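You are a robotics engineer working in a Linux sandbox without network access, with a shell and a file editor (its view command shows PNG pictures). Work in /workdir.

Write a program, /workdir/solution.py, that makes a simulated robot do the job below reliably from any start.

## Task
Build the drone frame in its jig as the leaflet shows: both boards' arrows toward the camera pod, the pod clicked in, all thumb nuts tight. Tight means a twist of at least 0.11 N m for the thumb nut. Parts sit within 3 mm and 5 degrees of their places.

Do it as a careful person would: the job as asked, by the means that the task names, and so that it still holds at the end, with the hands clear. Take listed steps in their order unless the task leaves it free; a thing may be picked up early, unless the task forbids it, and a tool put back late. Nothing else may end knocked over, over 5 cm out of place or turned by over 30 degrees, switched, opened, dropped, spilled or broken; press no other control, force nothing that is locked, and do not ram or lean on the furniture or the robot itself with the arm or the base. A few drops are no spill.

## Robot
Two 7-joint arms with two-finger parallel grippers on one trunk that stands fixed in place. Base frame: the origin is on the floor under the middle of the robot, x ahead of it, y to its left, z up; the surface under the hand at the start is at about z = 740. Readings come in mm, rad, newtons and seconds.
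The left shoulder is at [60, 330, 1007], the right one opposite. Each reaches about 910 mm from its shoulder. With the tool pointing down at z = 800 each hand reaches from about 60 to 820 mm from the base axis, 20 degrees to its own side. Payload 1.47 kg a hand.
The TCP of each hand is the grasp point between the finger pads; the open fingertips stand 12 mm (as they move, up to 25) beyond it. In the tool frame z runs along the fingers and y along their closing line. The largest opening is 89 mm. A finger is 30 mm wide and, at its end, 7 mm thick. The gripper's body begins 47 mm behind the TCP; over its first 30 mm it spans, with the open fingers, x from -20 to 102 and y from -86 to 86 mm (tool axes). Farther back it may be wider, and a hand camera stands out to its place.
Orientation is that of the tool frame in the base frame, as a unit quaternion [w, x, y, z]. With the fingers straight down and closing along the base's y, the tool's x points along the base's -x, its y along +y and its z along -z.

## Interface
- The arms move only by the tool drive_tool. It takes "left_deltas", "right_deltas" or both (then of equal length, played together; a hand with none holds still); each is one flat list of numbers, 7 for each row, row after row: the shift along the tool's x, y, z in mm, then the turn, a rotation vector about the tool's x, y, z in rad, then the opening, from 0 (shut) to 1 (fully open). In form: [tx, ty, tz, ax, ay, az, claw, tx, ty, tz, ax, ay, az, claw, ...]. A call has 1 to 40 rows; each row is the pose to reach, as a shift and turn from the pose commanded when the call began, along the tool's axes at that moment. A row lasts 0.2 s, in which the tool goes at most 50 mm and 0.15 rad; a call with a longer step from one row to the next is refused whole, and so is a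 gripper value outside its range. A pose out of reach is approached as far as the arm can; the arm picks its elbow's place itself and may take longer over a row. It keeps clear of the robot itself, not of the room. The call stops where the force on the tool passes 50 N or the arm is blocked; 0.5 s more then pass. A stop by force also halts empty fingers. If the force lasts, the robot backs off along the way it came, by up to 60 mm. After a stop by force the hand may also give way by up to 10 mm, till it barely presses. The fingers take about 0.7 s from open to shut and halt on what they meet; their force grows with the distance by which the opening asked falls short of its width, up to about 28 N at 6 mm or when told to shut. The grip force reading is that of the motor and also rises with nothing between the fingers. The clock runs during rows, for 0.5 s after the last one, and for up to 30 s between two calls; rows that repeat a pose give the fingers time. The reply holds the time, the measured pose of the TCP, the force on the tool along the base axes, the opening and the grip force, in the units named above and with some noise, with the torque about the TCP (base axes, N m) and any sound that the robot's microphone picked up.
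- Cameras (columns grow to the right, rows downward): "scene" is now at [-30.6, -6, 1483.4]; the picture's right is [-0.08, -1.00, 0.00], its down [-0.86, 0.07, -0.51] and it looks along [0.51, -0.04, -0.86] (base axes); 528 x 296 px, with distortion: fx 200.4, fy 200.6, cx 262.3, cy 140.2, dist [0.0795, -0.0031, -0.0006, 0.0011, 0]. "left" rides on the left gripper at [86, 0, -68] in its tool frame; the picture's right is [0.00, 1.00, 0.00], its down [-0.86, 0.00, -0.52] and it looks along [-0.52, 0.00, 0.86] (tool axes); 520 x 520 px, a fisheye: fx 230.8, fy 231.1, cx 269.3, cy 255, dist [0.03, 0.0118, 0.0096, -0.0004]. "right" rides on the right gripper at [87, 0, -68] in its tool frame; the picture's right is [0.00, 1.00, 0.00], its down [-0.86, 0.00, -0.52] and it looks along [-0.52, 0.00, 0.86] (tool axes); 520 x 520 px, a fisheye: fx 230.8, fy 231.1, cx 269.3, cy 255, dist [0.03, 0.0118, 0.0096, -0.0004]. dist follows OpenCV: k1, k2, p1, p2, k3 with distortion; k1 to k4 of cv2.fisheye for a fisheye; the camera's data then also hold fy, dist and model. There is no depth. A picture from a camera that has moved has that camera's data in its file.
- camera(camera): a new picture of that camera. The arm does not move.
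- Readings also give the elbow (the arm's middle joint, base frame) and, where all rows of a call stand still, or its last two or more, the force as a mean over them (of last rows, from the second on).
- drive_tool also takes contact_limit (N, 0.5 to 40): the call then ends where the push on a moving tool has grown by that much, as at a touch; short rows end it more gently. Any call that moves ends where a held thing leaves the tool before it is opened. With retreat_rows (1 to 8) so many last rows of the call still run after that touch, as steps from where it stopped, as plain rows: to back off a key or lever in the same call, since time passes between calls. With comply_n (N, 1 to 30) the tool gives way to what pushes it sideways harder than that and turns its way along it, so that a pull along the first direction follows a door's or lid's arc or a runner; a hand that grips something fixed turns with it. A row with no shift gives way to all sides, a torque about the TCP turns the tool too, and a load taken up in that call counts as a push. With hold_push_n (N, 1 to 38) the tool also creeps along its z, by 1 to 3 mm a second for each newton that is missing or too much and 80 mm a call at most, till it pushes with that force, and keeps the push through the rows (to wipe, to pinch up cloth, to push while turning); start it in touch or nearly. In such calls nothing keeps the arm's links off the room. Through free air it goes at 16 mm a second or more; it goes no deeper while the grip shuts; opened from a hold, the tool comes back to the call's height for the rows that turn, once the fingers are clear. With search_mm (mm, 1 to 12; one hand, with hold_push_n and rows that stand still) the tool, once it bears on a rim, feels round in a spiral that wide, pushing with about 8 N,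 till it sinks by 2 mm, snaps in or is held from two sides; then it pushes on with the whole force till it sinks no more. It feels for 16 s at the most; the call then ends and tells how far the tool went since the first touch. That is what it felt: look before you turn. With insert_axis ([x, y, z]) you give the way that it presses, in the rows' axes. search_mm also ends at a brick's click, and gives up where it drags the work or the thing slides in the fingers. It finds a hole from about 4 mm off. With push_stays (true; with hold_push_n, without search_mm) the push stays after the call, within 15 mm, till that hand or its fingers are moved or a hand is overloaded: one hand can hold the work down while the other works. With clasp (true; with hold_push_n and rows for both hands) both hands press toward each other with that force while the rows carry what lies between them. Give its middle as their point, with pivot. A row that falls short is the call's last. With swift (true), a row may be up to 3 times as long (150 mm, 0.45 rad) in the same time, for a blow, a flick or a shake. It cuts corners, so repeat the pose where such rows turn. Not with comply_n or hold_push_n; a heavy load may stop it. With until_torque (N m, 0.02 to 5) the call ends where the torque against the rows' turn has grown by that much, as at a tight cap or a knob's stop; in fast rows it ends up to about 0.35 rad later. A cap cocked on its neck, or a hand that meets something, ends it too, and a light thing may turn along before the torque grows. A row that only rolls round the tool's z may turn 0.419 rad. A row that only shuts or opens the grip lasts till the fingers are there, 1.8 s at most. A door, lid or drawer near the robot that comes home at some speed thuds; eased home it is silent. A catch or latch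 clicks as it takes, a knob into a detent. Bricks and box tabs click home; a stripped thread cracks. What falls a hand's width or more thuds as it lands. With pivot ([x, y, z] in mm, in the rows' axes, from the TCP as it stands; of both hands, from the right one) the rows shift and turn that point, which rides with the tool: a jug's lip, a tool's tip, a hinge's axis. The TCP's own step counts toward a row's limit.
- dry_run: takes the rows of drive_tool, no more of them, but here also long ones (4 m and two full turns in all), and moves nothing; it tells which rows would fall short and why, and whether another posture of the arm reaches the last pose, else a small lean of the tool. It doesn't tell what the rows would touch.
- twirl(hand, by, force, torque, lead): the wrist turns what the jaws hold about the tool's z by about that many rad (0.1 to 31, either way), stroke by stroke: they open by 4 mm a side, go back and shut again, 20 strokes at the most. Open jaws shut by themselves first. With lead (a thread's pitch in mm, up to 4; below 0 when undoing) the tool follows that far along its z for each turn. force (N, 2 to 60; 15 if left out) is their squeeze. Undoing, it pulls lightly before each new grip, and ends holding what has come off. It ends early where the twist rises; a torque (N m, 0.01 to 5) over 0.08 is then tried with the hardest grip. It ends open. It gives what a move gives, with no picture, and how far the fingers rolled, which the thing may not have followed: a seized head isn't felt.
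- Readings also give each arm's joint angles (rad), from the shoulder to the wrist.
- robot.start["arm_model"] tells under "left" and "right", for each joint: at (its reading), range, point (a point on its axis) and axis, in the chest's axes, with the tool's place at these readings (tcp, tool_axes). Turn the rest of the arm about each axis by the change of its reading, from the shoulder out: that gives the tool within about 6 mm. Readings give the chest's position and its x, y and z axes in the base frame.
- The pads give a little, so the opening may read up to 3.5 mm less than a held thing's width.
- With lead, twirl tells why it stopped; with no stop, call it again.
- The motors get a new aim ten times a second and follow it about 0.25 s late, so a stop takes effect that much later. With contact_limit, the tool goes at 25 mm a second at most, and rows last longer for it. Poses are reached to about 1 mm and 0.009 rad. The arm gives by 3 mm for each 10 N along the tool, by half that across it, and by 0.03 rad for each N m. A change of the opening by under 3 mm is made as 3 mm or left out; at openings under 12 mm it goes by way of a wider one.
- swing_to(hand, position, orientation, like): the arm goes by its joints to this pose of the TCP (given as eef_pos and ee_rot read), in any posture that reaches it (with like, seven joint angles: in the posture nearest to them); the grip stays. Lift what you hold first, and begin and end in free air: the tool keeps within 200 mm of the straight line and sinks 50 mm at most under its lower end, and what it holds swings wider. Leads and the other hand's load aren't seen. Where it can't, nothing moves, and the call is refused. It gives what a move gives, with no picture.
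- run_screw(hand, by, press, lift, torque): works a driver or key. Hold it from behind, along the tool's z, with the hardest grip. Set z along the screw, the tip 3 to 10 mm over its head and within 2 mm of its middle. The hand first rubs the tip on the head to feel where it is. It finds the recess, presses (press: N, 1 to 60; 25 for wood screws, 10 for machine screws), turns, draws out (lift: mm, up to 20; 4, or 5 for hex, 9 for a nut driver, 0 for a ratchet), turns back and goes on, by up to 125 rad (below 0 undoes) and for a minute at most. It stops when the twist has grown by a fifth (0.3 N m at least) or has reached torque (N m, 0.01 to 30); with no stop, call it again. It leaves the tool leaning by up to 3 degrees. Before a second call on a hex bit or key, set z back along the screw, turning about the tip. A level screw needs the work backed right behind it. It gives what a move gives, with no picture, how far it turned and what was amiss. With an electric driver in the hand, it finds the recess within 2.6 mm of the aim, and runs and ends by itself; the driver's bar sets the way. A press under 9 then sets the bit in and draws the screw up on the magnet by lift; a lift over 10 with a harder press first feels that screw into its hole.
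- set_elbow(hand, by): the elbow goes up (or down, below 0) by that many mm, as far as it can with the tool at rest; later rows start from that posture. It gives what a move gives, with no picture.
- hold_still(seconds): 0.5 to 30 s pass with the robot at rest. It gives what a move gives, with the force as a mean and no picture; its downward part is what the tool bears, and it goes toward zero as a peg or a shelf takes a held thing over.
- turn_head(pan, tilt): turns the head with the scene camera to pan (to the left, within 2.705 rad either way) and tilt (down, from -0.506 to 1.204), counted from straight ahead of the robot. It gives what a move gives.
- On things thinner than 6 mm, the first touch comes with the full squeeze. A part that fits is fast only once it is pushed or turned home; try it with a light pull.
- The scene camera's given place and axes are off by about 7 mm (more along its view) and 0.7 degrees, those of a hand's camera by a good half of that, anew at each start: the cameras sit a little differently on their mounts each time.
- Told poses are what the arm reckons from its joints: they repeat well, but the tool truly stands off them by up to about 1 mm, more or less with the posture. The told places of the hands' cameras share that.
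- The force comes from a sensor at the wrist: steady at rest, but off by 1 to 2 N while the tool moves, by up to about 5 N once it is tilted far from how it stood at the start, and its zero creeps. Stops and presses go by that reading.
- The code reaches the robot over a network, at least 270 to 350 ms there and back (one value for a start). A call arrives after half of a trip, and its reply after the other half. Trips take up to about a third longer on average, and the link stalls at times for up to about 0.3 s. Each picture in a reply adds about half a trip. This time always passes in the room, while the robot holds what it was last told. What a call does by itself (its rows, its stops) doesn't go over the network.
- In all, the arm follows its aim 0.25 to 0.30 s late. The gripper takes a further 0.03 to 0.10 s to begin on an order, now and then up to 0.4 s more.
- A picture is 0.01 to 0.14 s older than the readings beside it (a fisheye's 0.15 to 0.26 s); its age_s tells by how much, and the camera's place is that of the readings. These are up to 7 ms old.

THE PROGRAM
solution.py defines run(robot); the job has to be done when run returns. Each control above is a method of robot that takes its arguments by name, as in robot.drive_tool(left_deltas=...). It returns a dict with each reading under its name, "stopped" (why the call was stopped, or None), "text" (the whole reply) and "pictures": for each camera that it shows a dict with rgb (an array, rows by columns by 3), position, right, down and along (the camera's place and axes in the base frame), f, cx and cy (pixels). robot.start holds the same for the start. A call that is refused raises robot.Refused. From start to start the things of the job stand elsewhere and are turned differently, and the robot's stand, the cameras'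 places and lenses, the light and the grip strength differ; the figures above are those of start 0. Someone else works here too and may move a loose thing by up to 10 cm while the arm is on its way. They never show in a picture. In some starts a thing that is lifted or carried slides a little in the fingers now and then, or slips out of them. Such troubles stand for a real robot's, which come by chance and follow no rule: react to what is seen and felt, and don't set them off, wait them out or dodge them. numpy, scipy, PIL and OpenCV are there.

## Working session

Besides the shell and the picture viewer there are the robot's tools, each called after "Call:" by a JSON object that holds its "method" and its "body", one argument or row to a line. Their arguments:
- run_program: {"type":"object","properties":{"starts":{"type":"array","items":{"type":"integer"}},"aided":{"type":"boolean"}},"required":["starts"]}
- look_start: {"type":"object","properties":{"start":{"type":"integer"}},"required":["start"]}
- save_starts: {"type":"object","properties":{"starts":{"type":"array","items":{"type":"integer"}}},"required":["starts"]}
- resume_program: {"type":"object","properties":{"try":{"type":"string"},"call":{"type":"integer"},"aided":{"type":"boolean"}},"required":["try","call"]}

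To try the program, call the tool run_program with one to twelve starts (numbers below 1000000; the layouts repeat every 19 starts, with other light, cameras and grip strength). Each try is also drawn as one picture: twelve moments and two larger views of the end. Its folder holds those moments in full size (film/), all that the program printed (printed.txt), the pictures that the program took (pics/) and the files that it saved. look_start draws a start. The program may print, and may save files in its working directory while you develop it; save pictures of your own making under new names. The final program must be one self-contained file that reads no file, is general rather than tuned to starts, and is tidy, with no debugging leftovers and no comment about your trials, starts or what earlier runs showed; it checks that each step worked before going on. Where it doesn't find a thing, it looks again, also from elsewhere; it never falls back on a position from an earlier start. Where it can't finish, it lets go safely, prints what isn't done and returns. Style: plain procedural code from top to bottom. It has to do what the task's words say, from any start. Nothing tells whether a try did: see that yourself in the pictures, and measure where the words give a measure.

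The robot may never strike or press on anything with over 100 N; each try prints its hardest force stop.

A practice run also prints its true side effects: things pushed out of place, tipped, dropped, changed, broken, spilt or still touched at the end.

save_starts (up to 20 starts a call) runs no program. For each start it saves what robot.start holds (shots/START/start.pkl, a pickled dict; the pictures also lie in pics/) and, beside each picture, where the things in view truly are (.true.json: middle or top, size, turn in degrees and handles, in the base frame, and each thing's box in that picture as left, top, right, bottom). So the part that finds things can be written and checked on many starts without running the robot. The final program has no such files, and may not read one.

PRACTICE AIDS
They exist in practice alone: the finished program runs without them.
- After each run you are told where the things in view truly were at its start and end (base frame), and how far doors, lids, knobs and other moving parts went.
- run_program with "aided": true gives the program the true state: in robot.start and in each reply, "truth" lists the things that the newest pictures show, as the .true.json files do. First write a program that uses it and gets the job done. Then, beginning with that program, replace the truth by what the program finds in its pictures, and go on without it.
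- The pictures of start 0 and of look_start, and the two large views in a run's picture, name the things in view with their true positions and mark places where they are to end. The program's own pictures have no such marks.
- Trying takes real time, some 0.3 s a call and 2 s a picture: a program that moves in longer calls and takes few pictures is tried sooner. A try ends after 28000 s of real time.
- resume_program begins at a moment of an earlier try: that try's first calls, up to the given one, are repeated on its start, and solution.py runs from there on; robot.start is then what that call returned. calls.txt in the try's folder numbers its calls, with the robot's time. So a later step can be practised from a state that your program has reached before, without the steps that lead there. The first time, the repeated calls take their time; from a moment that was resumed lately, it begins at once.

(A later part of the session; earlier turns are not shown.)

```bash
cd /workdir && cat dev/s5_*.py dev/s6_*.py
```

```text
# ---------------------------------------------------------------- the jig, and the cameras' mounts

# Colours as hue from, hue to (degrees), least saturation, least brightness.
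COLOURS = {"blue": (200, 232, 0.42, 70), "orange": (18, 35, 0.5, 70), "red": (350, 22, 0.17, 90),
           "purple": (250, 300, 0.27, 50), "yellow": (35, 66, 0.33, 80)}


def coloured(rgb, colour):
    low, high, saturation, brightness = COLOURS[colour]
    hsv = cv2.cvtColor(cv2.GaussianBlur(np.maximum(rgb, 0), (0, 0), 0.8), cv2.COLOR_RGB2HSV)
    return ((hsv[..., 0] - low) % 360 < (high - low) % 360) & (hsv[..., 1] > saturation) & (hsv[..., 2] > brightness)


def blobs(view, colour, z, least, most):
    """Patches of a colour whose area on the level z is between least and most: their pixels and middles."""
    count, labels = cv2.connectedComponents(coloured(view["rgb"], colour).astype(np.uint8))
    found = []
    for number, window in enumerate(ndimage.find_objects(labels), 1):
        pixels = np.argwhere(labels[window] == number)[:, ::-1] + [window[1].start, window[0].start]
        middle, right, below = on_level(view, pixels.mean(0) + [[0, 0], [1, 0], [0, 1]], z)
        area = len(pixels) * np.linalg.norm(np.cross(right - middle, below - middle))
        if least < area < most and len(pixels) > 5 and apart(middle, view["eye"][:3, 3]) < 1.6 * (view["eye"][2, 3] - z):
            found.append({"pixels": pixels, "middle": middle, "area": area})
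    return found


def jig_in(view):
    """The jig's rough pose from its four blue pads and the orange clips for the pod, or None."""
    z = TABLE + 13
    pads = np.array([blob["middle"] for blob in blobs(view, "blue", z, 450, 1700)]).reshape(-1, 3)
    corners = at_height(polar(135.0, DIAGONALS), 0)
    for first in pads:
        for second in pads:
            pose = frame((first + second) / 2, np.arctan2(*(first - second)[1::-1]) - DIAGONALS[0])
            gaps = np.linalg.norm(carry(pose, corners)[:, None] - pads, axis=2).min(1)
            if np.sort(gaps)[2] < 16 and max(gaps[0], gaps[2]) < 16:
                colours, places = top_view(view, pose[:3, 3], 240, 1.0)
                clips = carry(inverse(pose), places[coloured(colours, "orange")])
                votes = [np.sum(np.linalg.norm(clips[:, :2] - polar(80.0, k * np.pi / 2), axis=1) < 40) for k in range(4)]
                if max(votes) > 40:
                    return pose @ frame(yaw=np.argmax(votes) * np.pi / 2)
    return None


def find_jig():
    start = STATE["robot"].start
    for hand in HANDS:
        if hand in start["pictures"]:
            jig = jig_in(make_view(start["pictures"][hand], hand, start[hand + "_eef_pos"], start[hand + "_gripper_width"]))
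            if jig is not None:
                return jig
    for hand, x, y in (("left", 450, 50), ("left", 600, 150), ("right", 450, -150), ("right", 600, -100)):
        use(hand)
        fly(hand, wound(hand, (x, y, TABLE + 270), 0.7), OPEN)
        jig = jig_in(look(hand))
        if jig is not None:
            return jig
    raise GiveUp("the jig was not found")


def nearest_place(hand, place, limit):
    """The place, drawn toward the shoulder as far as needed to lie within limit of it."""
    shoulder, place = STATE[hand]["shoulder"], np.array(place, float)
    place[:2] = shoulder[:2] + (place[:2] - shoulder[:2]) * min(1.0, limit / apart(place, shoulder))
    return place


def calibrate(hand, views):
    """Finds how the camera sits on its mount, and the jig, from views of the jig's pads. True if they agree."""
    jig, values = STATE["jig"], np.zeros(12)

    def remounted(values):
        return [dict(view, eye=view["tool"] @ MOUNT @ twist(values[:6])) for view in views]

    def residuals(values):
        pose = jig @ twist(values[6:])
        return np.concatenate([weighted_misfit(view, found, pose) for view, found in zip(remounted(values), edges)])

    for reach in (14, 10, 7, 4, 2.5, 1.5):
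        edges = [find_edges(view, SHAPES["jig"], jig @ twist(values[6:]), reach) for view in remounted(values)]
        values = robust_solve(residuals, values, [5, 5, 6, 0.008, 0.008, 0.008, 15, 15, 5, 0, 0, 0.1], 0.5 * reach)
    jig = jig @ twist(values[6:])
    share, count = agreement(remounted(values), SHAPES["jig"], jig)
    note('calibrate', hand, values[:3], values[3:6] * 1e3, pp(jig), share, count)  # dev
    if share < 0.7 or count < 80 * len(views):
        return False
    STATE[hand]["mount"], STATE["jig"] = MOUNT @ twist(values[:6]), jig
    for view in views:
        view["eye"] = view["tool"] @ STATE[hand]["mount"]
    return True


def study_jig(hand):
    """Looks at the jig from all round and calibrates the hand's camera on it."""
    stands = [(40, 0, 150), (115, 16, 135), (180, -20, 150), (245, 0, 115), (320, 14, 160)]
    views = []
    for attempt in range(2):
        for turn, pitch, height in stands[::-1] if turn_now(hand) > np.pi else stands:
            place = nearest_place(hand, STATE["jig"][:3, 3] + [-15, SIDE[hand] * 25, height + 25 * attempt], 620)
            if fly(hand, wound(hand, place, turn * DEG, pitch * DEG), OPEN):
                views.append(look(hand))
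        if len(views) > 3 and calibrate(hand, views):
            return views
    raise GiveUp("the %s camera could not be calibrated on the jig" % hand)


# ---------------------------------------------------------------- finding the parts

def spots(views, colour, z, least, most):
    """The places of patches of a colour that lie about the height z, each from all the views that show it."""
    lines = [(number, view["eye"][:3, 3], unit(blob["middle"] - view["eye"][:3, 3]))
             for number, view in enumerate(views) for blob in blobs(view, colour, z, least, most)]
    lines.sort(key=lambda line: line[2][2])

    def meeting(group):
        across = [np.eye(3) - np.outer(way, way) for _, _, way in group]
        normal = sum(across) + np.diag([0, 0, 0.01])
        return np.linalg.solve(normal, sum(a @ line[1] for a, line in zip(across, group)) + [0, 0, 0.01 * z])

    def miss(line, place):
        return np.linalg.norm(np.cross(place - line[1], line[2]))

    places = []
    while lines:
        group, rest = lines[:1], []
        for line in lines[1:]:
            place = meeting(group + [line])
            fits = abs(place[2] - z) < 22 and all(miss(other, place) < 1.5 + 0.07 * np.sqrt(most) for other in group + [line])
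            (group if fits and all(line[0] != other[0] for other in group) else rest).append(line)
        places.append(meeting(group))
        lines = rest
    return places


def matches(view, kind, z, turns):
    """The poses at which a flat part on the level z fits the edges of one view best."""
    scale, eye = 1.5, view["eye"][:3, 3]
    point, _, out, tone = shape_edges(SHAPES[kind], np.array([0, 0, 1000.0]))
    chosen = np.linspace(0, len(point) - 1, 70).astype(int)
    centre = eye + 0.35 * (eye[2] - z) * view["eye"][:3, 2]
    colours, places = top_view(view, (centre[0], centre[1], z + point[:, 2].mean()), 2.2 * (eye[2] - z) + 100, scale)
    seen = cv2.erode(in_sight(view, places).astype(np.float32), np.ones((5, 5)))
    answers = {}
    for name in set(tone):
        down, right = np.gradient(cv2.GaussianBlur(colours @ np.float32(TONES[name][0]), (0, 0), 0.8))
        strength = np.hypot(down, right) + 1e-6
        for k in range(16):
            along = -(right * np.cos(k * np.pi / 8) + down * np.sin(k * np.pi / 8)) / strength
            answer = np.maximum(np.abs(along) if name == "any" else along, 0) ** 6 * strength / (strength + 3) * seen
            answers[name, k] = np.pad(cv2.GaussianBlur(answer.astype(np.float32), (0, 0), 0.8), 60)
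    size, yaws, scores = len(seen), np.arange(0, 2 * np.pi / turns - 0.01, 5 * DEG), []
    for yaw in yaws:
        offsets = np.round(turned(point[chosen, :2], yaw) / scale).astype(int) + 60
        ways = np.round((np.arctan2(out[chosen, 1], out[chosen, 0]) + yaw) * 8 / np.pi).astype(int) % 16
        scores.append(sum(answers[name, k][y:y + size, x:x + size] for name, k, (x, y) in zip(tone[chosen], ways, offsets)))
    best, poses = np.max(scores, 0), []
    for _ in range(3):
        row, column = np.unravel_index(best.argmax(), best.shape)
        poses.append((best[row, column] / 70, frame((*places[row, column, :2], z), yaws[np.argmax([s[row, column] for s in scores])])))
        best[max(0, row - 20):row + 20, max(0, column - 20):column + 20] = 0
    return poses


def best_views(views, place, size, count=4):
    """The views that show the surroundings of a place best."""
    ring = place + at_height(circle(size, count=8), 0)
    costs = [np.linalg.norm(view["eye"][:3, 3] - place) + apart(view["eye"][:3, 3], place) + 500 * np.mean(~in_sight(view, ring))
             for view in views]
    return [views[i] for i in np.argsort(costs)[:count] if costs[i] < min(min(costs) + 220, 640)]


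def arm_guesses(views, motor):
    """For an arm with this motor and each of several tilts: the pose that puts its beam on the darkest stripe."""
    stripes = np.array([[x - 113.43, y, -15] for x in np.arange(-2, 92, 8) for y in (-3, 3, -14, 14)])
    greys = [cv2.GaussianBlur(view["rgb"].mean(2), (0, 0), 1) for view in views]
    guesses = []
    for roll, pitch in ((0, 0), (0, -6), (0, 6), (0, -12), (0, -20), (0, 12), (-22, 0), (22, 0)):
        poses = [frame(motor, yaw) @ twist([0, 0, 0, roll * DEG, pitch * DEG, 0]) for yaw in np.arange(0, 360, 2) * DEG]
        points, scores = np.array([carry(pose, stripes) for pose in poses]), 0
        for view, grey in zip(views, greys):
            values = sample(grey, project(view, points)).reshape(len(poses), -1, 4)
            contrast = np.clip(values[..., 2:].min(2) - values[..., :2].max(2), -10, 40)
            scores = scores + np.sum(contrast * in_sight(view, points).reshape(values.shape).all(2), 1)
        guesses.append(poses[scores.argmax()] @ frame((-113.43, 0, -19)))
    return [guess for guess in guesses if guess[2, 3] > TABLE - 10]


def middle_of(kind, pose):
    return carry(pose, KIT[kind]["middle"])


def alike(kind, pose):
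    """The poses in which a part lies just as it does in this one."""
    return [pose @ frame(yaw=2 * np.pi * k / KIT[kind]["turns"]) for k in range(KIT[kind]["turns"])]


def on_table(place):
    x, y, z = place - STATE["jig"][:3, 3]
    return -228 < x < (250 if abs(y) < 260 else 340) and abs(y) < 640 and -25 < z < 45


def on_frame(kind, place):
    """Whether a part of this kind at place would be a piece of the frame that is being built."""
    x, y, _ = carry(inverse(STATE["jig"]), place)
    if "plate" in kind:
        return np.hypot(x, y) < 60
    return any(apart((x, y), middle_of(kind, seat)) < 15 for other, seat in STATE["mounted"] if other == kind)


def rough_poses(kind, views):
    """For each thing in the views that might be a part of this kind: the poses that are worth a fit."""
    if kind == "motor arm":
        motors = [motor for motor in spots(views, "red", TABLE + 28, 420, 1400) if on_table(motor)]
        return [arm_guesses(best_views(views, motor, 25), motor) for motor in motors if best_views(views, motor, 25)]
    if kind == "camera pod":
        return [[frame(place - [0, 0, 16], yaw) for yaw in np.arange(12) * np.pi / 6]
                for place in spots(views, "orange", TABLE + 20, 700, 4200)]
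    if kind == "spacer":
        return [[frame(place - [0, 0, 14])] for place in spots(views, "purple", TABLE + 16, 60, 520)]
    if kind == "thumb nut":
        return [[frame(place - [0, 0, 6])] for place in spots(views, "yellow", TABLE + 8, 70, 450)]
    found = [match for view in views for match in matches(view, kind, TABLE + 11, 4 if kind == "middle plate" else 1)]
    found = [pose for score, pose in sorted(found, key=lambda match: -match[0]) if score > 0.25 and not on_frame(kind, pose[:3, 3])]
    turns = (0, 1, 2, 3) if "controller" in kind else (0,)
    return [[pose @ frame(yaw=turn * np.pi / 2) for turn in turns] for pose in found[:8]]


def refine(kind, guess, views):
    """The pose near guess that fits the best of the views, and how well it does: from 0 to 1, or -1 out of sight."""
    views = best_views(views, middle_of(kind, guess), KIT[kind]["size"])
    if not views:
        return guess, -1.0
    pose = fit(views, SHAPES[kind], guess, KIT[kind]["doubt"])
    share, count = agreement(views, SHAPES[kind], pose)
    return pose, share * min(1.0, count / (3.0 * KIT[kind]["size"]))


def levelled(kind, pose, views):
    """The pose fitted anew without those tilts that are too slight to be told from level."""
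    axes = frame(middle_of(kind, pose), yaw_of(pose))
    lean = untwist(inverse(axes) @ pose)[3:5]
    tilted = np.abs(lean) > np.array(KIT[kind]["slight"]) * DEG
    guess = axes @ twist(np.r_[0, 0, 0, lean * tilted, 0]) @ frame(np.negative(KIT[kind]["middle"]))
    doubt = KIT[kind]["doubt"] * np.r_[1, 1, 1, tilted, 1]
    return fit(best_views(views, axes[:3, 3], KIT[kind]["size"]), SHAPES[kind], guess, doubt, (2.5, 1.5))


def sightings(kind, views):
    """The poses of the loose parts of a kind that the views show, the surest first."""
    found, parts = [], []
    for guesses in rough_poses(kind, views):
        guesses = [pose for pose in guesses if on_table(middle_of(kind, pose)) and not on_frame(kind, middle_of(kind, pose))]
        if guesses and all(apart(middle_of(kind, guesses[0]), middle_of(kind, pose)) > 6 or share < 0.7 for pose, share in found):
            found.append(max((refine(kind, guess, views) for guess in guesses), key=lambda result: result[1]))
    for pose, share in sorted(found, key=lambda result: -result[1]):
        if share < KIT[kind]["sure"] or any(apart(middle_of(kind, pose), middle_of(kind, other)) < 9 for other in parts):
            continue
        if kind != "middle plate" or all(refine("top plate", pose @ frame(yaw=a - np.pi / 4), views)[1] < 0.8 for a in DIAGONALS):
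            parts.append(levelled(kind, pose, views))
    return parts


def missing(kind):
    """How many parts of a kind are not on the frame yet."""
    return len(KIT[kind]["seats"]) - sum(other == kind for other, _ in STATE["mounted"])


def update(kind, views):
    """Brings the list of the loose parts of a kind up to date with new views; a single one only tells of changes."""
    fresh = sightings(kind, views) if missing(kind) else []
    kept = []
    for pose in STATE["loose"][kind]:
        gaps = [apart(middle_of(kind, pose), middle_of(kind, other)) for other in fresh] + [np.inf]
        nearest = int(np.argmin(gaps))
        if gaps[nearest] < 9:
            if len(views) == 1 and gaps[nearest] < 4 and min(np.abs(other - fresh[nearest])[:3, :3].max() for other in alike(kind, pose)) < 0.2:
                fresh[nearest] = pose
        elif not 0 <= refine(kind, pose, views)[1] < 0.45:
            kept.append(pose)
    STATE["loose"][kind] = (fresh + kept)[:missing(kind) + (len(KIT[kind]["seats"]) > 1)]


def survey(hand, attempt):
    """Looks over the hand's own side of the table, from other places at each attempt."""
    use(hand)
    turn, views = np.clip(turn_now(hand), 0.6, 2 * np.pi - 0.6), []
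    for x, y in ((200, 200), (150, 360), (0, 330), (-110, 250))[::-1 if attempt % 2 else 1] + ((0, 40),) * (attempt > 0):
        place = STATE["jig"][:3, 3] + [x - 35 * attempt, SIDE[hand] * (y + (0, -70, 110)[attempt % 3]), 165]
        if fly(hand, wound(hand, nearest_place(hand, place, 670), turn), OPEN):
            views.append(look(hand))
    for kind in KIT:
        if attempt == 0 or KIT[kind]["tall"] or len(STATE["loose"][kind]) < missing(kind):
            update(kind, views)
    note('survey', hand, {k[:8]: [pp(p) for p in v] for k, v in STATE['loose'].items() if v})  # dev
```

```bash
cd /workdir && cat dev/s7_*.py dev/s8_*.py
```

```text
# ---------------------------------------------------------------- planning a grasp

NEVER = 1000.0                  # the cost of what cannot be done
RIM = TABLE + 15                # no tray, rack or peg stands higher


def cloud_of(kind):
    """Points over a part's surface, in its own frame."""
    points = [line["point"][::3] for line in SHAPES[kind]["rims"]]
    for corners, _ in SHAPES[kind]["solids"]:
        points += [corners[::2]] if len(corners) > 40 else [corners, (corners[:, None] + corners[::5]).reshape(-1, 3) / 2]
    return np.vstack(points + [[[113.43, 0, 38]]] * (kind == "motor arm"))


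CLOUDS = {kind: cloud_of(kind) for kind in KIT}
BOLTS = np.array([(*polar(radius, a), z) for a in DIAGONALS for radius, top in ((OUTER, 51), (INNER, 31)) for z in range(top, 0, -10)])


def loose_points(but):
    """Points on all the loose parts but the one at the pose given."""
    return np.vstack([np.zeros((1, 3))] + [carry(pose, CLOUDS[kind]) for kind in KIT for pose in STATE["loose"][kind] if pose is not but])


def obstacles(but=None):
    built = np.vstack([BOLTS] + [carry(seat, CLOUDS[kind]) for kind, seat in STATE["mounted"]])
    return np.vstack([loose_points(but), carry(STATE["frame"], built)])


def pose_cost(hand, tool, widths, points):
    """What speaks against a pose of the tool with its jaws round a part: reach, the wrist's stops, things in the way."""
    if not within_reach(hand, raised(tool)):
        return NEVER
    boxes = np.vstack([gripper_boxes(widths[1]), gripper_boxes(widths[0])[[1, 4]], [((46, -30, -200), (106, 30, -52))]])
    near = carry(inverse(tool), points[np.abs(points - tool[:3, 3]).max(1) < 125])[:, None]
    beyond = np.maximum(boxes[:, 0] - near, near - boxes[:, 1]) + 2
    gap = np.linalg.norm(np.maximum(0, beyond), axis=2).min(initial=99.0) - 2
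    body = np.array([(-20, 86, -47), (46, 86, -47), (106, 25, -55), (16, widths[1] / 2 + 42, -15)])
    body = carry(tool, np.vstack([body, body * [1, -1, 1]])) - STATE["jig"][:3, 3]
    leaflet = np.max((body[:, 0] - 230 - 0.45 * body[:, 2]) * (np.abs(body[:, 1]) < 270))
    crossing_over = max(0.0, -SIDE[hand] * tool[1, 3] - 70) / 40
    return (NEVER * (gap < -1.9) + 10 * max(0.0, -gap) + 0.6 * max(0.0, 6 - gap) + 0.5 * max(0.0, leaflet) + (tilt_of(tool) / 0.3) ** 2
            + max(0.0, stretch(hand, tool) - 680) / 20 + 4 * max(0.0, abs(turn_of(hand, tool) - np.pi) - 2.7) + crossing_over ** 2)


def lowest_tip(tool, width):
    return carry(tool, [(x, y, tip_depth(width)) for x in (-15, 15) for y in (-width / 2 - 7, width / 2 + 7)])[:, 2].min()


def floor_under(part, place):
    """The height of the table, a tray or the jig's plate under a part at place, whichever it may lie on."""
    jig = STATE["jig"]
    if np.abs(carry(inverse(jig), place)[:2]).max() < 120:
        return jig[2, 3] - 2.5
    underside = carry(part, carry(inverse(part), place) * [1, 1, 0])[2]
    return jig[2, 3] - (12.5 if underside < jig[2, 3] - 9.5 else 7.0)


def grasp_pose(part, grip):
    """The tool's pose for a grip, raised as far as the fingertips need to clear the floor, or the rims if they can."""
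    tips, width = grip["tips"], grip["widths"][0]
    tool = part @ tool_at((grip["x"], 0, tips[0] + 10 * abs(grip["lean"])), grip["yaw"], grip["lean"]) @ frame((0, 0, -tip_depth(width)))
    floor = RIM if tips[1] > 16 else floor_under(part, carry(tool, (0, 0, 24)))
    return shifted(tool, (0, 0, max(0.0, floor + 0.7 - lowest_tip(tool, width))))


def tip_height(tool, part, grip):
    """How far above a part's underside the fingertips end where they hold it."""
    reach = 13 if grip["tips"][1] < 4 else 0
    return carry(inverse(part) @ tool, [(x, 0, tip_depth(grip["widths"][0])) for x in (-reach, reach)])[:, 2].min()


def clutter_map(view, kind, part):
    """How sharply the picture changes at each pixel, without the part's own edges."""
    slopes = np.gradient(cv2.GaussianBlur(view["rgb"], (0, 0), 1.0), axis=(0, 1))
    clutter = np.clip(np.hypot(*slopes).max(2) - 2.0, 0, 6).astype(np.float32)
    for pixel in project(view, carry(part, shape_edges(SHAPES[kind], carry(inverse(part), view["eye"][:3, 3]))[0])):
        cv2.circle(clutter, tuple(np.round(pixel).astype(int).tolist()), 4, 0, -1)
    return clutter


def clutter_cost(tool, widths, maps):
    """How many edges, of rims and the like, the pictures show where the fingertips come down and shut."""
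    if not maps or lowest_tip(tool, widths[0]) > RIM:
        return 0.0
    xs, ys = np.meshgrid(np.arange(-17, 18, 2.0), np.arange(widths[0] / 2 + 2, widths[1] / 2 + 10, 1.5))
    points = carry(tool, np.stack([np.r_[xs, xs], np.r_[ys, -ys], np.full((2 * len(xs), 18), tip_depth(widths[0]))], -1))
    points[..., 2] = RIM - 3
    return 5 * np.mean([sample(clutter, project(view, points)).mean() for view, clutter in maps])


def grasps(kind, part, points, views=()):
    """All ways to take a loose part that lies among these points, the cheapest first."""
    maps, found = [(view, clutter_map(view, kind, part)) for view in views], []
    for hand in HANDS:
        for grip in GRIPS[kind]:
            ways = []
            for pose in alike(kind, part):
                tool = grasp_pose(pose, grip)
                cost = grip["cost"] + pose_cost(hand, tool, grip["widths"], points) + 0.7 * STATE[hand]["parked"]
                if cost < NEVER:
                    cost += clutter_cost(tool, grip["widths"], maps) + 0.1 * abs(turn_of(hand, tool) - turn_now(hand))
                    cost += 3 * max(0.0, tip_height(tool, pose, grip) - grip["tips"][1] + 1) + (tool[2, 1] / 0.08) ** 2
                    cost += 5 * sum(apart(tool[:3, 3], other[:3, 3]) < 6 and abs(tool[:3, 1] @ other[:3, 1]) > 0.95
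                                    for other in STATE["failed"])
                    ways.append({"kind": kind, "hand": hand, "grip": grip, "part": pose, "tool": tool, "cost": cost,
                                 "held": inverse(tool) @ pose})
            found += sorted(ways, key=lambda way: way["cost"])[:1]
    return sorted(found, key=lambda way: way["cost"])


def release_pose(plan, target):
    """The tool's pose with the held part at target, or as much above it as the fingertips need."""
    tool = target @ inverse(plan["held"])
    floor = target[2, 3] if plan["seat"] is None else STATE["frame"][2, 3] + KIT[plan["kind"]]["floor"]
    return shifted(tool, (0, 0, max(0.0, floor + 0.7 - lowest_tip(tool, plan["grip"]["widths"][0]))))


def cheapest(ways, target, seat, points):
    """The plan made of the way to take a part that brings it to target most easily, or None."""
    best = None
    for way in ways:
        if (best is None or way["cost"] < best["cost"]) and (seat is None or way["grip"]["firm"]):
            for pose in alike(way["kind"], target):
                plan = dict(way, seat=seat, target=inverse(STATE["frame"]) @ pose)
                plan["cost"] += pose_cost(way["hand"], release_pose(plan, pose), way["grip"]["widths"], points)
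                if plan["cost"] < (best["cost"] if best else NEVER):
                    best = plan
    return best


def blocked(kind, target, part):
    """Whether another loose part lies where this one would come down."""
    points = loose_points(part)
    points = points[np.abs(points - middle_of(kind, target)).max(1) < 100]
    return bool(len(points)) and np.linalg.norm(carry(target, CLOUDS[kind])[:, None, :2] - points[:, :2], axis=2).min() < 5


def resting_places(kind, part):
    """Free poses that both hands reach, to put a part down at: on the jig's plate or on the table before it."""
    small = KIT[kind]["size"] < 30
    places = [(-86, 0, -2.5)] * small + [(-172, 0, -12.5), (-172, 45, -12.5), (-172, -45, -12.5)] + [(86, 0, -2.5)] * small
    yaws = (0,) if KIT[kind]["turns"] > 1 else (0, 45, 90, 135, 180, 225, 270, 315) if small else (75, 90, 105, 255, 270, 285)
    poses = [frame(STATE["jig"][:3, 3] + place, yaw * DEG) @ frame(np.multiply(KIT[kind]["middle"], (-1, -1, 0)))
             for place in places for yaw in yaws]
    return [pose for pose in poses if not blocked(kind, pose, part)][:len(yaws) + 1]


def plan_for(kind, part, seat, views=()):
    """How to bring a loose part to a seat: at once, or by way of a resting place if that is much easier. Or None."""
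    points, target = obstacles(part), STATE["frame"] @ seat
    ways = grasps(kind, part, points, views)
    if not ways or blocked(kind, target, part):
        return None
    best = cheapest(ways, target, seat, points)
    for place in resting_places(kind, part):
        if best is None or best["cost"] > ways[0]["cost"] + 8:
            first, second = cheapest(ways, place, None, points), cheapest(grasps(kind, place, points), target, seat, points)
            if first and second and (best is None or first["cost"] + second["cost"] + 8 < best["cost"]):
                best = dict(first, cost=first["cost"] + second["cost"] + 8)
    return best


def next_task(kind):
    """The plan, loose part and free seat to do next: the hardest seat, with the part that suits it best. Or None."""
    tasks = []
    for seat in KIT[kind]["seats"]:
        if not any(seat is taken for _, taken in STATE["mounted"]):
            options = [(plan_for(kind, part, seat), part, seat) for part in STATE["loose"][kind]]
            tasks += sorted([task for task in options if task[0]], key=lambda task: task[0]["cost"])[:1]
    return max(tasks, key=lambda task: task[0]["cost"], default=None)


# ---------------------------------------------------------------- taking a part and putting it on

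HOVER = 36.0                    # how far over a grasp the hand looks at the part once more


def viewpoint(hand, tool, attempt):
    """A pose at the travelling height that shows what lies under the tool's pose, another for each attempt."""
    shifts = [(-60, 0, 0), (-30, 50, 0), (-30, -50, 0), (0, 45, 0), (0, -45, 0), (50, 0, 0), (0, 0, 0)]
    poses = [raised(tool @ frame(shift)) for shift in shifts[attempt % 3:] + shifts]
    return next((pose for pose in poses if within_reach(hand, pose)), raised(tool))


def rise(hand, opening=None):
    """Lifts the hand to the travelling height, slowly at first. True if nothing stopped it."""
    start = STATE[hand]["aim"]
    clear = shifted(start, (0, 0, 16))
    return drive(hand, line(start, clear, 8) + line(clear, raised(clear), 25), opening)


def touch_down(hand, goal, force, step=5.0):
    """Lowers the hand to goal or onto what is in the way. Returns how far short it ends."""
    go(hand, goal, step=step, rest=1, contact_limit=force)
    return tool_pose(hand)[2, 3] - goal[2, 3]


def holds(plan):
    return abs(width_of(plan["hand"]) - plan["grip"]["widths"][0]) < 3.0


def forget(kind, part):
    STATE["loose"][kind] = [pose for pose in STATE["loose"][kind] if pose is not part]


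def approach(plan, part, seat, attempt):
    """Looks at a part from above and plans anew by what is there now: the plan, the part and the view, or None."""
    kind = plan["kind"]
    for _ in range(2):
        hand = plan["hand"]
        use(hand)
        fly(hand, viewpoint(hand, plan["tool"], attempt), OPEN)
        view = look(hand)
        for other in KIT:
            if other == kind or KIT[other]["tall"]:
                update(other, [view])
        if not any(pose is part for pose in STATE["loose"][kind]):
            note('changed', kind, pp(part), '->', [pp(p) for p in STATE["loose"][kind]])  # dev
            return None
        plan = plan_for(kind, part, seat, [view])
        if plan is None or plan["hand"] == hand:
            break
    return plan and dict(plan, view=view)


def take(plan, part):
    """Grasps the part as planned and lifts it. True if the hand holds it."""
    kind, hand, grip = plan["kind"], plan["hand"], plan["grip"]
    width, opening, _ = grip["widths"]
    note('take', kind, hand, pp(plan['part']), 'x', grip['x'], 'yaw', round(grip['yaw'] / DEG), 'lean', round(grip['lean'] / DEG), 'cost', plan['cost'], 'rest' * (plan['seat'] is None))  # dev
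    if not fly(hand, shifted(plan["tool"], (0, 0, HOVER)), opening):
        STATE["failed"].append(plan["tool"])
        note('  no hover')  # dev
        return False
    views = [plan["view"], look(hand)]
    pose = levelled(kind, refine(kind, plan["part"], views)[0], views)
    share, count = agreement(views[1:], SHAPES[kind], pose)
    note('  seen', pp(pose), share, count, agreement(views[:1], SHAPES[kind], pose)[0])  # dev
    keep(what='seen', kind=kind, pose=pose, plan={k: v for k, v in plan.items() if k != 'view'})  # dev
    if share < KIT[kind]["sure"] - 0.1 or apart(middle_of(kind, pose), middle_of(kind, part)) > 8:
        return False
    tool = grasp_pose(pose, grip)
    go(hand, shifted(tool, (0, 0, HOVER - 6)), step=10)
    feel = 2.5 * (tip_height(tool, pose, grip) > grip["tips"][0] + 0.2 and grip["tips"][1] < 4)
    growth = max(0.0, tip_depth(width) - tip_depth(opening))
    touch_down(hand, shifted(tool, (0, 0, -feel - growth * (feel > 0))), 5)
    if feel or STATE["reading"]["stopped"] or force_on(hand)[2] > 2.5:
        tool = shifted(tool, (0, 0, tool_pose(hand)[2, 3] - tool[2, 3] + growth + 0.2))
        note('  touched, tips', tip_height(tool, pose, grip), force_on(hand), 'feel', feel)  # dev
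        if tip_height(tool, pose, grip) > grip["tips"][1] + feel / 2:
            STATE["failed"].append(tool)
            return False
        go(hand, tool)
    go(hand, tool, width - 8 if width > 22 else 0.0)
    note('  shut', width_of(hand), force_on(hand), 'tips', tip_height(tool_pose(hand), pose, grip))  # dev
    if not holds(plan):
        STATE["failed"].append(tool)
        go(hand, tool, opening)
        return False
    centred = tool @ frame((inverse(tool) @ tool_pose(hand))[:3, 3] * [1, 0, 1])
    plan["held"] = plan["taken"] = inverse(centred) @ pose
    forget(kind, part)
    STATE["held"] = plan
    return rise(hand, 0.0) and holds(plan)


def find_held(plan, view):
    """Finds how the part lies in the fingers, where it may have slid or swung. True if the picture shows it."""
    kind, tips = plan["kind"], view["tool"] @ frame((0, 0, 20))
    spread = (0.7, 0.4, 2.5, 0.04 if kind == "motor arm" else 0.005, 0.015, 0.01 * (KIT[kind]["turns"] < 24))

    def tried(slide, swing):
        guess = tips @ twist([0, 0, slide, 0, swing * DEG, 0]) @ inverse(tips) @ view["tool"] @ plan["taken"]
        pose = fit([view], SHAPES[kind], guess, spread, (4, 2.5, 1.5), tips)
        share, count = agreement([view], SHAPES[kind], pose)
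        return pose, share * min(1.0, count / 20)

    pose, share = tried(0, 0)
    if share < KIT[kind]["sure"]:
        slipped = max((tried(slide, swing) for slide in (0, 4, 8, 12) for swing in (0, -4, 4, -9, 9, -15, 15, -22, 22, -31, 31)),
                      key=lambda result: result[1])
        pose, share = slipped if slipped[1] > share + 0.08 else (pose, share)
    note('  in hand', untwist(inverse(tips) @ pose @ inverse(plan['taken']) @ frame((0, 0, 20))) * [1, 1, 1, 57.3, 57.3, 57.3], share, 'g', STATE['reading'][plan['hand'] + '_grip_force'])  # dev
    if share > 0.45:
        plan["held"] = inverse(view["tool"]) @ pose
    return share > 0.45


def find_frame(views):
    """Finds the bottom plate, which has some play in the jig, by what shows of it and of its bolts."""
    parts, plan = [(kind, STATE["frame"] @ seat) for kind, seat in STATE["mounted"]], STATE["held"]
    views = [covered(view, parts + ([(plan["kind"], view["tool"] @ plan["held"])] if plan else [])) for view in views]
    STATE["frame"] = fit(views, SHAPES["bottom plate"], STATE["frame"], (1.2, 1.2, 0, 0, 0, 0.012), (3, 2, 1.5))
    note('  frame', untwist(inverse(STATE['jig']) @ STATE['frame'])[[0, 1, 5]] * [1, 1, 57.3], agreement(views, SHAPES['bottom plate'], STATE['frame']))  # dev


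def goal_of(plan):
    return release_pose(plan, STATE["frame"] @ plan["target"])


def above_entry(plan):
    """The tool's pose with the held part just clear of what it is to be lowered onto."""
    gap = 14.0 if plan["seat"] is None else KIT[plan["kind"]]["entry"] - plan["seat"][2, 3]
    return shifted(STATE["frame"] @ plan["target"] @ inverse(plan["held"]), (0, 0, gap + 6))


def feasible(plan):
    return pose_cost(plan["hand"], goal_of(plan), plan["grip"]["widths"], obstacles()) < 40


def redirect(plan, seat):
    """Plans anew for the part as it lies in the fingers: to the seat if one is given and it can be done, else to rest."""
    points, kind = obstacles(), plan["kind"]
    best = None if seat is None else cheapest([dict(plan, cost=0.0)], STATE["frame"] @ seat, seat, points)
    for held in (plan["held"], plan["taken"]):
        if best is None or best["cost"] > 40:
            rests = [cheapest([dict(plan, cost=0.0, held=held)], place, None, points) for place in resting_places(kind, None)]
            best = min(filter(None, rests), key=lambda rest: rest["cost"], default=None)
    plan.update(best or dict(seat=None, held=plan["taken"], target=inverse(STATE["frame"]) @ plan["part"]))
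    note('  redirected', 'rest' * (plan['seat'] is None), pp(goal_of(plan)))  # dev


def press_down(hand, force, rows=4, **options):
    drive(hand, [STATE[hand]["aim"]] * rows, hold_push_n=force, insert_axis=(-STATE[hand]["aim"][2, :3]).tolist(), **options)


def line_up(plan):
    """Carries the held part to just above its target, checking how it lies in the fingers. True if it is there."""
    hand = plan["hand"]
    for over in (raised(goal_of(plan)), None, None):
        if not fly(hand, above_entry(plan) if over is None else over) or not holds(plan):
            return False
        view = look(hand)
        seen = holds(plan) and find_held(plan, view)
        if over is not None:
            find_frame([view])
        if plan["seat"] is None:
            return holds(plan) and (feasible(plan) or not seen) and fly(hand, above_entry(plan))
        if not seen or not feasible(plan):
            return False
        if np.linalg.norm(untwist(inverse(STATE[hand]["aim"]) @ above_entry(plan)) * [1, 1, 1, 50, 50, 50]) < 3:
            break
    keep(what='put', plan={k: v for k, v in plan.items() if k != 'view'}, frame=STATE['frame'], jig=STATE['jig'])  # dev
    return go(hand, above_entry(plan), step=3)


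def click_in(plan):
    """Pushes the pod into its clips. True once it has clicked."""
    hand, goal, STATE["heard"] = plan["hand"], goal_of(plan), ""
    if touch_down(hand, shifted(goal, (0, 0, -3)), 12, 3) > 5.5 and "snap" not in STATE["heard"]:
        press_down(hand, 12, search_mm=3)
        note('  pod search', tool_pose(hand)[:3, 3] - goal[:3, 3], force_on(hand), STATE['heard'], STATE['reading']['stopped'])  # dev
    for force in (18, 26, 34):
        if "snap" not in STATE["heard"]:
            press_down(hand, force, 10)
        note('  pod', force, tool_pose(hand)[:3, 3] - goal[:3, 3], force_on(hand), STATE['heard'])  # dev
    return "snap" in STATE["heard"]


def lower(plan):
    """Lowers the held part onto its target, feeling for the holes if it lands on the bolts' tips. True if it is down."""
    kind, hand, goal = plan["kind"], plan["hand"], goal_of(plan)
    if plan["seat"] is None:
        touch_down(hand, goal, 6, 4)
        return holds(plan)
    if kind == "camera pod":
        return click_in(plan)
    allowed = min(14.0, (above_entry(plan)[2, 3] - 8.5 - goal[2, 3]) / 2)
    short = touch_down(hand, goal, 10, 4)
    note('  down', tool_pose(hand)[:3, 3] - goal[:3, 3], force_on(hand), 'T' * bool(STATE['reading']['stopped']))  # dev
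    if short > allowed and holds(plan):
        press_down(hand, 8, search_mm=3)
        short = tool_pose(hand)[2, 3] - goal[2, 3]
        note('  search', tool_pose(hand)[:3, 3] - goal[:3, 3], force_on(hand), STATE['reading']['stopped'])  # dev
    return holds(plan) and short < allowed


def deliver(plan):
    """Puts the held part on its seat, or else down at rest, and lets it go. False if it is lost on the way."""
    hand = plan["hand"]
    for attempt in range(5):
        if line_up(plan) and lower(plan):
            go(hand, STATE[hand]["aim"], plan["grip"]["widths"][2])
            STATE["held"] = None
            rise(hand)
            return True
        if not holds(plan) or not rise(hand) and not holds(plan):
            return False
        redirect(plan, plan["seat"] if attempt < 2 else None)
    raise GiveUp("the %s could not be put down" % plan["kind"])


def mount_one(kind, attempt):
    task = next_task(kind)
    if task is None:
        for hand in HANDS:
            survey(hand, 1 + attempt)
        return
    plan, part, seat = task
    plan = approach(plan, part, seat, attempt)
    if plan is None:
        return
    hand = plan["hand"]
    if take(plan, part) and deliver(plan):
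        target = STATE["frame"] @ plan["target"]
        if plan["seat"] is None:
            STATE["loose"][kind].append(target)
        else:
            STATE["mounted"].append((kind, seat))
            view = look(hand)
            find_frame([view])
            target = STATE["frame"] @ plan["target"]
            pose = fit([view], SHAPES[kind], target, (0.6, 0.6, 3, 0.01, 0.01, 0.04 * (KIT[kind]["turns"] < 24)))
            note('  seated', untwist(inverse(target) @ pose) * [1, 1, 1, 57.3, 57.3, 57.3], agreement([view], SHAPES[kind], pose))  # dev
    else:
        note('  LOST' if STATE['held'] else '  NOT TAKEN', pp(tool_pose(hand)), STATE['reading']['stopped'])  # dev
        lost, STATE["held"] = STATE["held"], None
        rise(hand)
        if lost:
            fly(hand, viewpoint(hand, STATE[hand]["aim"], 0), OPEN)
            update(kind, [look(hand)])
```

```bash
cd /workdir && cat dev/s9_*.py dev/exp.py dev/log.py dev/mkexp.sh dev/offline.py dev/lg.py dev/viz.py dev/t23.py dev/nt.sh dev/lgp.py
```

```text
# ---------------------------------------------------------------- the job

def build():
    STATE["jig"] = find_jig()
    for hand in HANDS[::-1]:
        use(hand)
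        views = study_jig(hand)
        STATE["frame"] = STATE["jig"]
        find_frame(views)
        survey(hand, 0)
    for kind in KIT:
        attempt = 0
        while missing(kind):
            before = missing(kind)
            mount_one(kind, attempt)
            attempt = attempt + 1 if missing(kind) == before else 0
            if attempt > 5:
                raise GiveUp("a %s could not be put on" % kind)
    keep(what='built', state={k: v for k, v in STATE.items() if k not in ('robot', 'reading', 'held')})  # dev
    for number in (0, 2, 1, 3):
        tighten(KIT["thumb nut"]["seats"][number], number)


def run(robot):
    begin(robot)
    try:
        build()
    except GiveUp as reason:
        print("Not done:", reason)
    keep(what='end', state={k: v for k, v in STATE.items() if k not in ('robot', 'reading', 'held')})  # dev


def mz(hand):
    return -STATE['reading'][hand + '_ft_torque'][2]
def tighten(seat, number):
    if number: return
    place = (STATE["frame"] @ seat)[:3, 3]
    hand = min(HANDS, key=lambda hand: apart(STATE[hand]["shoulder"], place))
    use(hand)
    first = np.pi + SIDE[hand] * (np.pi - WRIST_STOP - 0.03)
    fly(hand, wound(hand, (*place[:2], TRAVEL), first), 24)
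    view = look(hand); find_frame([view])
    target = STATE['frame'] @ seat
    pose = fit([view], SHAPES['thumb nut'], target, (0.6, 0.6, 1, 0, 0, 0))
    note('nut', pose[:3, 3] - target[:3, 3], agreement([view], SHAPES['thumb nut'], pose))
    tool = wound(hand, (*(pose[:2, 3] + target[:2, 3]) / 2, STATE['frame'][2, 3] + 45.5 + tip_depth(16)), first)
    fly(hand, shifted(tool, (0, 0, 14)))
    note('short', touch_down(hand, tool, 6))
    total = 0
    for stroke in range(9):
        go(hand, tool, 0.0); m0 = mz(hand); f0 = force_on(hand)
        if stroke < 4:
            ok = drive(hand, roll(tool, 5.6, sink=0.62 + (stroke == 0)), until_torque=0.06)
            note('stroke', stroke, ok, 'w', width_of(hand), m0, mz(hand), f0, force_on(hand), STATE['reading']['stopped'], STATE['heard'][-30:])
        else:
            ok = drive(hand, roll(tool, 5.6, 0.2, sink=0.62), until_torque=0.04)
            note('slow', stroke, ok, 'w', width_of(hand), m0, mz(hand), f0, force_on(hand), STATE['reading']['stopped'], STATE['heard'][-30:])
        turned_by = abs(turn_now(hand) - first); total += turned_by
        note('  turned', turned_by, total)
        if not ok:
            for k in range(14):
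                if turned_by + 0.08 * (k + 1) > 5.7: break
                drive(hand, roll(STATE[hand]['aim'], 0.08))
                note('   step', abs(turn_now(hand) - first), mz(hand) - m0, force_on(hand), STATE['heard'][-30:])
                if mz(hand) - m0 > 0.3: break
            if mz(hand) - m0 > 0.1:
                go(hand, STATE[hand]['aim'], 24); rise(hand); break
        go(hand, STATE[hand]['aim'], 24)
        back = roll(STATE[hand]['aim'], -abs(turn_now(hand) - first))
        drive(hand, back[:-1] + [tool])
    for hand in HANDS: park(hand)


import pickle as _pickle, time as _time
np.set_printoptions(precision=2, suppress=True, linewidth=200)
_LOG = []
_NOTES = open('notes.txt', 'w')
class _Logged:
    def __init__(self, robot):
        self._r = robot; self.start = robot.start; self.Refused = robot.Refused; self.n = 0
    def __getattr__(self, name):
        def f(**kw):
            import sys
            fr = sys._getframe(1); stack = []
            while fr is not None and len(stack) < 9:
                stack.append(fr.f_code.co_name); fr = fr.f_back
            t0 = _time.time()
            try:
                r = getattr(self._r, name)(**kw)
            except self._r.Refused as e:
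                _LOG.append(dict(name=name, kw=kw, refused=str(e), stack=stack)); raise
            self.n += 1
            e = dict(name=name, kw=kw, stack=stack, n=self.n, real=_time.time() - t0, wall=_time.time(), reply={k: v for k, v in r.items() if k != 'pictures'})
            if name == 'camera':
                h = kw['camera']; p = dict(r['pictures'][h])
                p['png'] = cv2.imencode('.png', np.ascontiguousarray(p.pop('rgb')), [cv2.IMWRITE_PNG_COMPRESSION, 1])[1]
                e['picture'] = p
                if h in STATE:
                    e['place'] = tool_pose(h)[:3, 3]; e['width'] = width_of(h); e['mount'] = STATE[h]['mount'].copy()
                    e['jig'] = STATE.get('jig')
            _LOG.append(e)
            return r
        return f
def note(*a):
    r = STATE.get('robot')
    def f(x):
        if isinstance(x, tuple): return '(' + ' '.join(str(f(y)) for y in x) + ')'
        return np.round(x, 2) if isinstance(x, (float, np.floating, np.ndarray)) else x
    print('[%s %.0fs]' % (getattr(r, 'n', '?'), STATE['reading'].get('t', 0)), *[f(x) for x in a], file=_NOTES, flush=True)
def keep(**kw):
    _LOG.append(dict(name='keep', n=STATE['robot'].n, **kw))
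def pp(T):
    return '(%.1f %.1f %.1f | %.1f t%.1f)' % (*T[:3, 3], np.degrees(yaw_of(T)), np.degrees(tilt_of(T)))
_run = run
def run(robot):
    t = _time.time()
    try:
        _run(_Logged(robot))
    finally:
        _pickle.dump(_LOG, open('log.pkl', 'wb'))
        print('real %.0f s, began %s' % (_time.time() - t, _time.strftime('%H:%M:%S', _time.gmtime(t))))
cd /workdir; cat dev/s[0-9]_*.py > dev/body.py; cat dev/body.py dev/exp.py dev/log.py > solution.py; cat dev/body.py dev/offline.py > dev/lib.py

np.set_printoptions(precision=2, suppress=True, linewidth=200)
def note(*a):
    print(*[np.round(x, 2) if isinstance(x, (float, np.floating, np.ndarray)) else x for x in a])
def keep(**kw):
    pass
def pp(T):
    return '(%.1f %.1f %.1f | %.1f t%.1f)' % (*T[:3, 3], np.degrees(yaw_of(T)), np.degrees(tilt_of(T)))
import pickle, cv2, numpy as np
np.set_printoptions(precision=2, suppress=True, linewidth=200)
def load(L, run):
    log = pickle.load(open(run + '/log.pkl', 'rb')); views = {}
    for e in log:
        if e['name'] == 'camera' and 'place' in e:
            h = e['kw']['camera']; p = dict(e['picture']); p['rgb'] = cv2.imdecode(p['png'], 1)
            L.STATE.setdefault(h, {})['mount'] = e['mount']
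            views[e['n']] = L.make_view(p, h, e['place'], e['width'])
    return log, views
def pp(T):
    import lib as L
    return '(%.1f %.1f %.1f | %.1f t%.1f)' % (*T[:3, 3], np.degrees(L.yaw_of(T)), np.degrees(L.tilt_of(T)))
import cv2, numpy as np
def draw(L, view, items, crop=None, sc=3, reach=2.0):
    im=np.clip(view['rgb'],0,255).astype(np.uint8)[:,:,::-1]
    allp=[]
    im=cv2.resize(im,None,fx=sc,fy=sc,interpolation=cv2.INTER_CUBIC)
    for kind,pose in items:
        sh=L.SHAPES[kind] if isinstance(kind,str) else kind
        e=L.find_edges(view,sh,pose,reach)
        if not len(e['point']): continue
        p=L.project(view,L.carry(pose,e['point'])); m=np.abs(L.misfit(view,e,pose)); allp.append(p)
        for q,f,mm in zip(p,e['found'],m):
            cv2.circle(im,tuple(np.round((q+0.5)*sc-0.5).astype(int)),1,(0,255,0) if f and mm<0.9 else (0,0,255),-1)
    if crop and allp:
        p=np.vstack(allp); c=(p.min(0)+p.max(0))/2; c=np.clip(c,crop/2,520-crop/2)
        x,y=((c-crop/2)*sc).astype(int); im=im[y:y+int(crop*sc),x:x+int(crop*sc)]
    return im
def sheet(ims,cols,out,size=None):
    if size: ims=[cv2.resize(i,(size,size),interpolation=cv2.INTER_AREA) for i in ims]
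    H=max(i.shape[0] for i in ims); W=max(i.shape[1] for i in ims)
    ims=[np.pad(i,((0,H-i.shape[0]),(0,W-i.shape[1]),(0,0))) for i in ims]
    while len(ims)%cols: ims.append(ims[0]*0)
    cv2.imwrite(out,np.vstack([np.hstack(ims[i:i+cols]) for i in range(0,len(ims),cols)]))
import lib as L, lg, viz, numpy as np, sys, cv2
log,views=lg.load(L,'/workdir/runs/019_start38'); ims=[]
e=[e for e in log if e.get('what')=='put' and e['plan']['kind']=='camera pod'][0]; p=e['plan']
for n in (283,286,289):
    v=views[n]
    for h in (p['taken'],p['held']):
        ims.append(viz.draw(L,v,[('camera pod',v['tool']@h)],sc=2,crop=240))
viz.sheet(ims[0::2]+ims[1::2],3,'/workdir/tmp/a.png')
#!/bin/sh
# usage: nt.sh run from_call to_call
awk -v a=${2:-0} -v b=${3:-99999} '{n=substr($1,2)+0} n>=a && n<=b' /workdir/runs/$1/notes.txt | sed -E 's/^\[([0-9]+) [0-9]+s\]/\1/; s/ +/ /g; s/\[ /[/g; s/ \]/]/g; s/-0\.([ ]|\])/0\1/g; s/([0-9]\.[0-9])[0-9]([ ]|\])/\1\2/g' | grep -v "survey\|calibrate" | cut -c1-${4:-170}
import pickle, sys, numpy as np
np.set_printoptions(precision=1, suppress=True, linewidth=220)
log=pickle.load(open('/workdir/runs/'+sys.argv[1]+'/log.pkl','rb')); a,b=int(sys.argv[2]),int(sys.argv[3])
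h='left'
for e in log:
    if e['name']=='keep' or not a<=e.get('n',a)<=b: continue
    if 'refused' in e: print('REFUSED',e['name'],e['refused'][:200]); continue
    kw=e['kw']; r=e['reply']
    for k in ('left','right'):
        if k+'_deltas' in kw or kw.get('hand')==k or kw.get('camera')==k: h=k
    if e['name'] in ('hold_still','camera') and len(sys.argv)<5: continue
    rows=np.reshape(kw.get(h+'_deltas',np.zeros(7)),(-1,7))
    print(e['n'],'%.0fs'%r['t'],h[0],'/'.join(x for x in e['stack'][1:5] if x not in('drive',)),len(rows),{k:(v if not isinstance(v,list) else '') for k,v in kw.items() if 'deltas' not in k} or '',np.array(r[h+'_eef_pos']),'F',np.array(r[h+'_contact_force']),'Mz',r[h+'_ft_torque'][2],'w',r[h+'_gripper_width'],'g',r[h+'_grip_force'],'J',np.array(r[h+'_joint angles']),r.get('heard') or '',(r['stopped'] or '')[:110])
```

```bash
cd /workdir && sh dev/mkexp.sh && cd dev && export OMP_NUM_THREADS=1 OPENBLAS_NUM_THREADS=1 && python3 t23.py && grep -n "camera pod" -A8 ../runs/019_start*/notes.txt | grep -v survey | cut -c1-220 | head -60
```

```text
../runs/019_start38/notes.txt:90:[273 464s] take camera pod left (385.6 -218.5 745.2 | -67.0 t0.0) x -3 yaw 180 lean 0 cost 0.0 
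../runs/019_start38/notes.txt-91-[276 468s]   seen (386.1 -218.3 744.6 | -67.3 t0.0) 0.73 129 0.71
../runs/019_start38/notes.txt-92-[279 474s]   shut 32.8 [0.6 0.4 0. ] tips 11.4
../runs/019_start38/notes.txt-93-[283 481s]   in hand [-2.02  0.1   8.81 -0.02 14.28  0.06] 0.78 g 27.9
../runs/019_start38/notes.txt-94-[283 481s]   frame [ 1.11 -0.15 -0.44] (1.0 114)
../runs/019_start38/notes.txt-95-[286 485s]   in hand [ 0.49  0.13  0.19 -0.   -0.17  0.  ] 0.51 g 27.9
../runs/019_start38/notes.txt-96-[289 489s]   in hand [-1.91 -0.05  8.75 -0.   14.27 -0.03] 0.83 g 27.6
../runs/019_start38/notes.txt-97-[292 497s]   pod 18 [ 0.71 -2.16 -6.06] [-5.5 -1.  18.4] 
../runs/019_start38/notes.txt-98-[293 500s]   pod 26 [  0.11  -3.36 -10.06] [-8.2  0.3 25.4] snap
--
../runs/019_start39/notes.txt:83:[265 472s] take camera pod right (536.9 -489.0 741.3 | -113.7 t3.7) x -3 yaw 180 lean 0 cost 0.06 
../runs/019_start39/notes.txt-84-[268 476s]   seen (536.6 -489.0 741.0 | -114.4 t4.0) 0.74 129 0.74
../runs/019_start39/notes.txt-85-[271 482s]   shut 33.3 [-0.4 -0.2  0.3] tips 15.56
../runs/019_start39/notes.txt-86-[275 490s]   in hand [ 0.16  0.18 -0.05 -0.02 -0.09  0.07] 0.55 g 27.4
../runs/019_start39/notes.txt-87-[275 490s]   frame [-0.06  0.59 -0.62] (0.92 125)
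../runs/019_start39/notes.txt-88-[278 494s]   in hand [ 0.61  0.22 -0.64 -0.02 -0.05  0.15] 0.6 g 27.2
../runs/019_start39/notes.txt-89-[281 502s]   pod 18 [ 0.9   0.74 -0.94] [-7.3 -4.9 19.1] snap
../runs/019_start39/notes.txt-90-[281 502s]   pod 26 [ 0.9   0.74 -0.94] [-7.3 -4.9 19.1] snap
../runs/019_start39/notes.txt-91-[281 502s]   pod 34 [ 0.9   0.74 -0.94] [-7.3 -4.9 19.1] snap
--
../runs/019_start43/notes.txt:94:[296 541s] take camera pod right (604.7 -335.1 745.0 | -98.5 t0.0) x -3 yaw 180 lean 0 cost 0.01 
../runs/019_start43/notes.txt-95-[299 546s]   seen (604.7 -335.2 745.4 | -98.3 t0.0) 0.73 129 0.68
../runs/019_start43/notes.txt-96-[302 552s]   shut 32.8 [-0.4 -0.2  0.5] tips 12.54
../runs/019_start43/notes.txt-97-[306 559s]   in hand [-1.28  0.03 15.34  0.   30.88 -0.01] 0.64 g 27.9
../runs/019_start43/notes.txt-98-[306 559s]   frame [ 0.81 -0.72  0.04] (0.87 134)
../runs/019_start43/notes.txt-99-[307 562s]   redirected rest (532.5 -38.8 796.2 | 135.0 t30.9)
../runs/019_start43/notes.txt-100-[310 566s]   in hand [ 0.2   0.04  0.5   0.01 -0.08 -0.04] 0.59 g 27.6
../runs/019_start43/notes.txt-101-[310 566s]   frame [ 1.   -0.94  0.1 ] (0.63 382)
../runs/019_start43/notes.txt-102-[311 569s]   redirected rest (540.5 -50.1 787.0 | -0.0 t0.2)
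--
../runs/019_start43/notes.txt:105:[321 586s] changed camera pod (543.7 -50.2 749.5 | -0.1 t0.3) -> ['(552.0 -50.2 749.8 | 0.0 t0.0)']
../runs/019_start43/notes.txt:106:[324 590s] take camera pod right (552.0 -50.2 749.8 | 0.0 t0.0) x -3 yaw 180 lean 0 cost 0.01 
../runs/019_start43/notes.txt-107-[327 595s]   seen (552.0 -50.2 749.5 | -0.3 t0.0) 0.77 129 0.77
../runs/019_start43/notes.txt-108-[330 600s]   shut 32.8 [-0.5 -0.4  0.4] tips 12.1
../runs/019_start43/notes.txt-109-[334 606s]   in hand [ 0.42  0.05  0.44 -0.   -0.17 -0.01] 0.58 g 27.9
../runs/019_start43/notes.txt-110-[334 606s]   frame [ 0.5  -1.01 -0.02] (0.95 120)
../runs/019_start43/notes.txt-111-[337 611s]   in hand [-2.1   0.07  9.37 -0.05 14.21  0.11] 0.7 g 27.7
../runs/019_start43/notes.txt-112-[338 614s]   redirected rest (550.2 -50.1 794.0 | 0.1 t14.2)
../runs/019_start43/notes.txt-113-[341 618s]   in hand [-1.33  0.13 15.84 -0.02 30.82  0.04] 0.7 g 28.6
../runs/019_start43/notes.txt-114-[341 618s]   frame [ 0.86 -0.46  0.02] (0.83 321)
../runs/019_start43/notes.txt:115:[348 630s] changed camera pod (543.3 -49.9 749.5 | 0.0 t0.9) -> ['(553.6 -48.0 745.9 | -1.1 t0.0)']
../runs/019_start43/notes.txt:116:[351 634s] take camera pod right (553.6 -48.0 745.9 | -1.1 t0.0) x -3 yaw 180 lean 0 cost 0.01 
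../runs/019_start43/notes.txt-117-[354 638s]   seen (553.1 -48.1 749.8 | -1.2 t0.0) 0.66 129 0.79
../runs/019_start43/notes.txt-118-[357 643s]   shut 32.8 [-0.5 -0.3  0.3] tips 12.36
../runs/019_start43/notes.txt-119-[361 649s]   in hand [ 0.6   0.03  0.72 -0.   -0.22 -0.03] 0.57 g 27.9
../runs/019_start43/notes.txt-120-[361 649s]   frame [ 0.74 -0.97  0.  ] (0.93 122)
../runs/019_start43/notes.txt-121-[364 654s]   in hand [ 0.71  0.04  0.6  -0.02 -0.3  -0.04] 0.62 g 27.9
../runs/019_start43/notes.txt-122-[367 661s]   pod 18 [ 1.01  0.96 -0.18] [-8.  -5.  18.4] 
../runs/019_start43/notes.txt-123-[368 664s]   pod 26 [ 0.71  0.76 -1.18] [-13.3  -8.   25.3] snap
../runs/019_start43/notes.txt-124-[368 664s]   pod 34 [ 0.71  0.76 -1.18] [-13.3  -8.   25.3] snap
```

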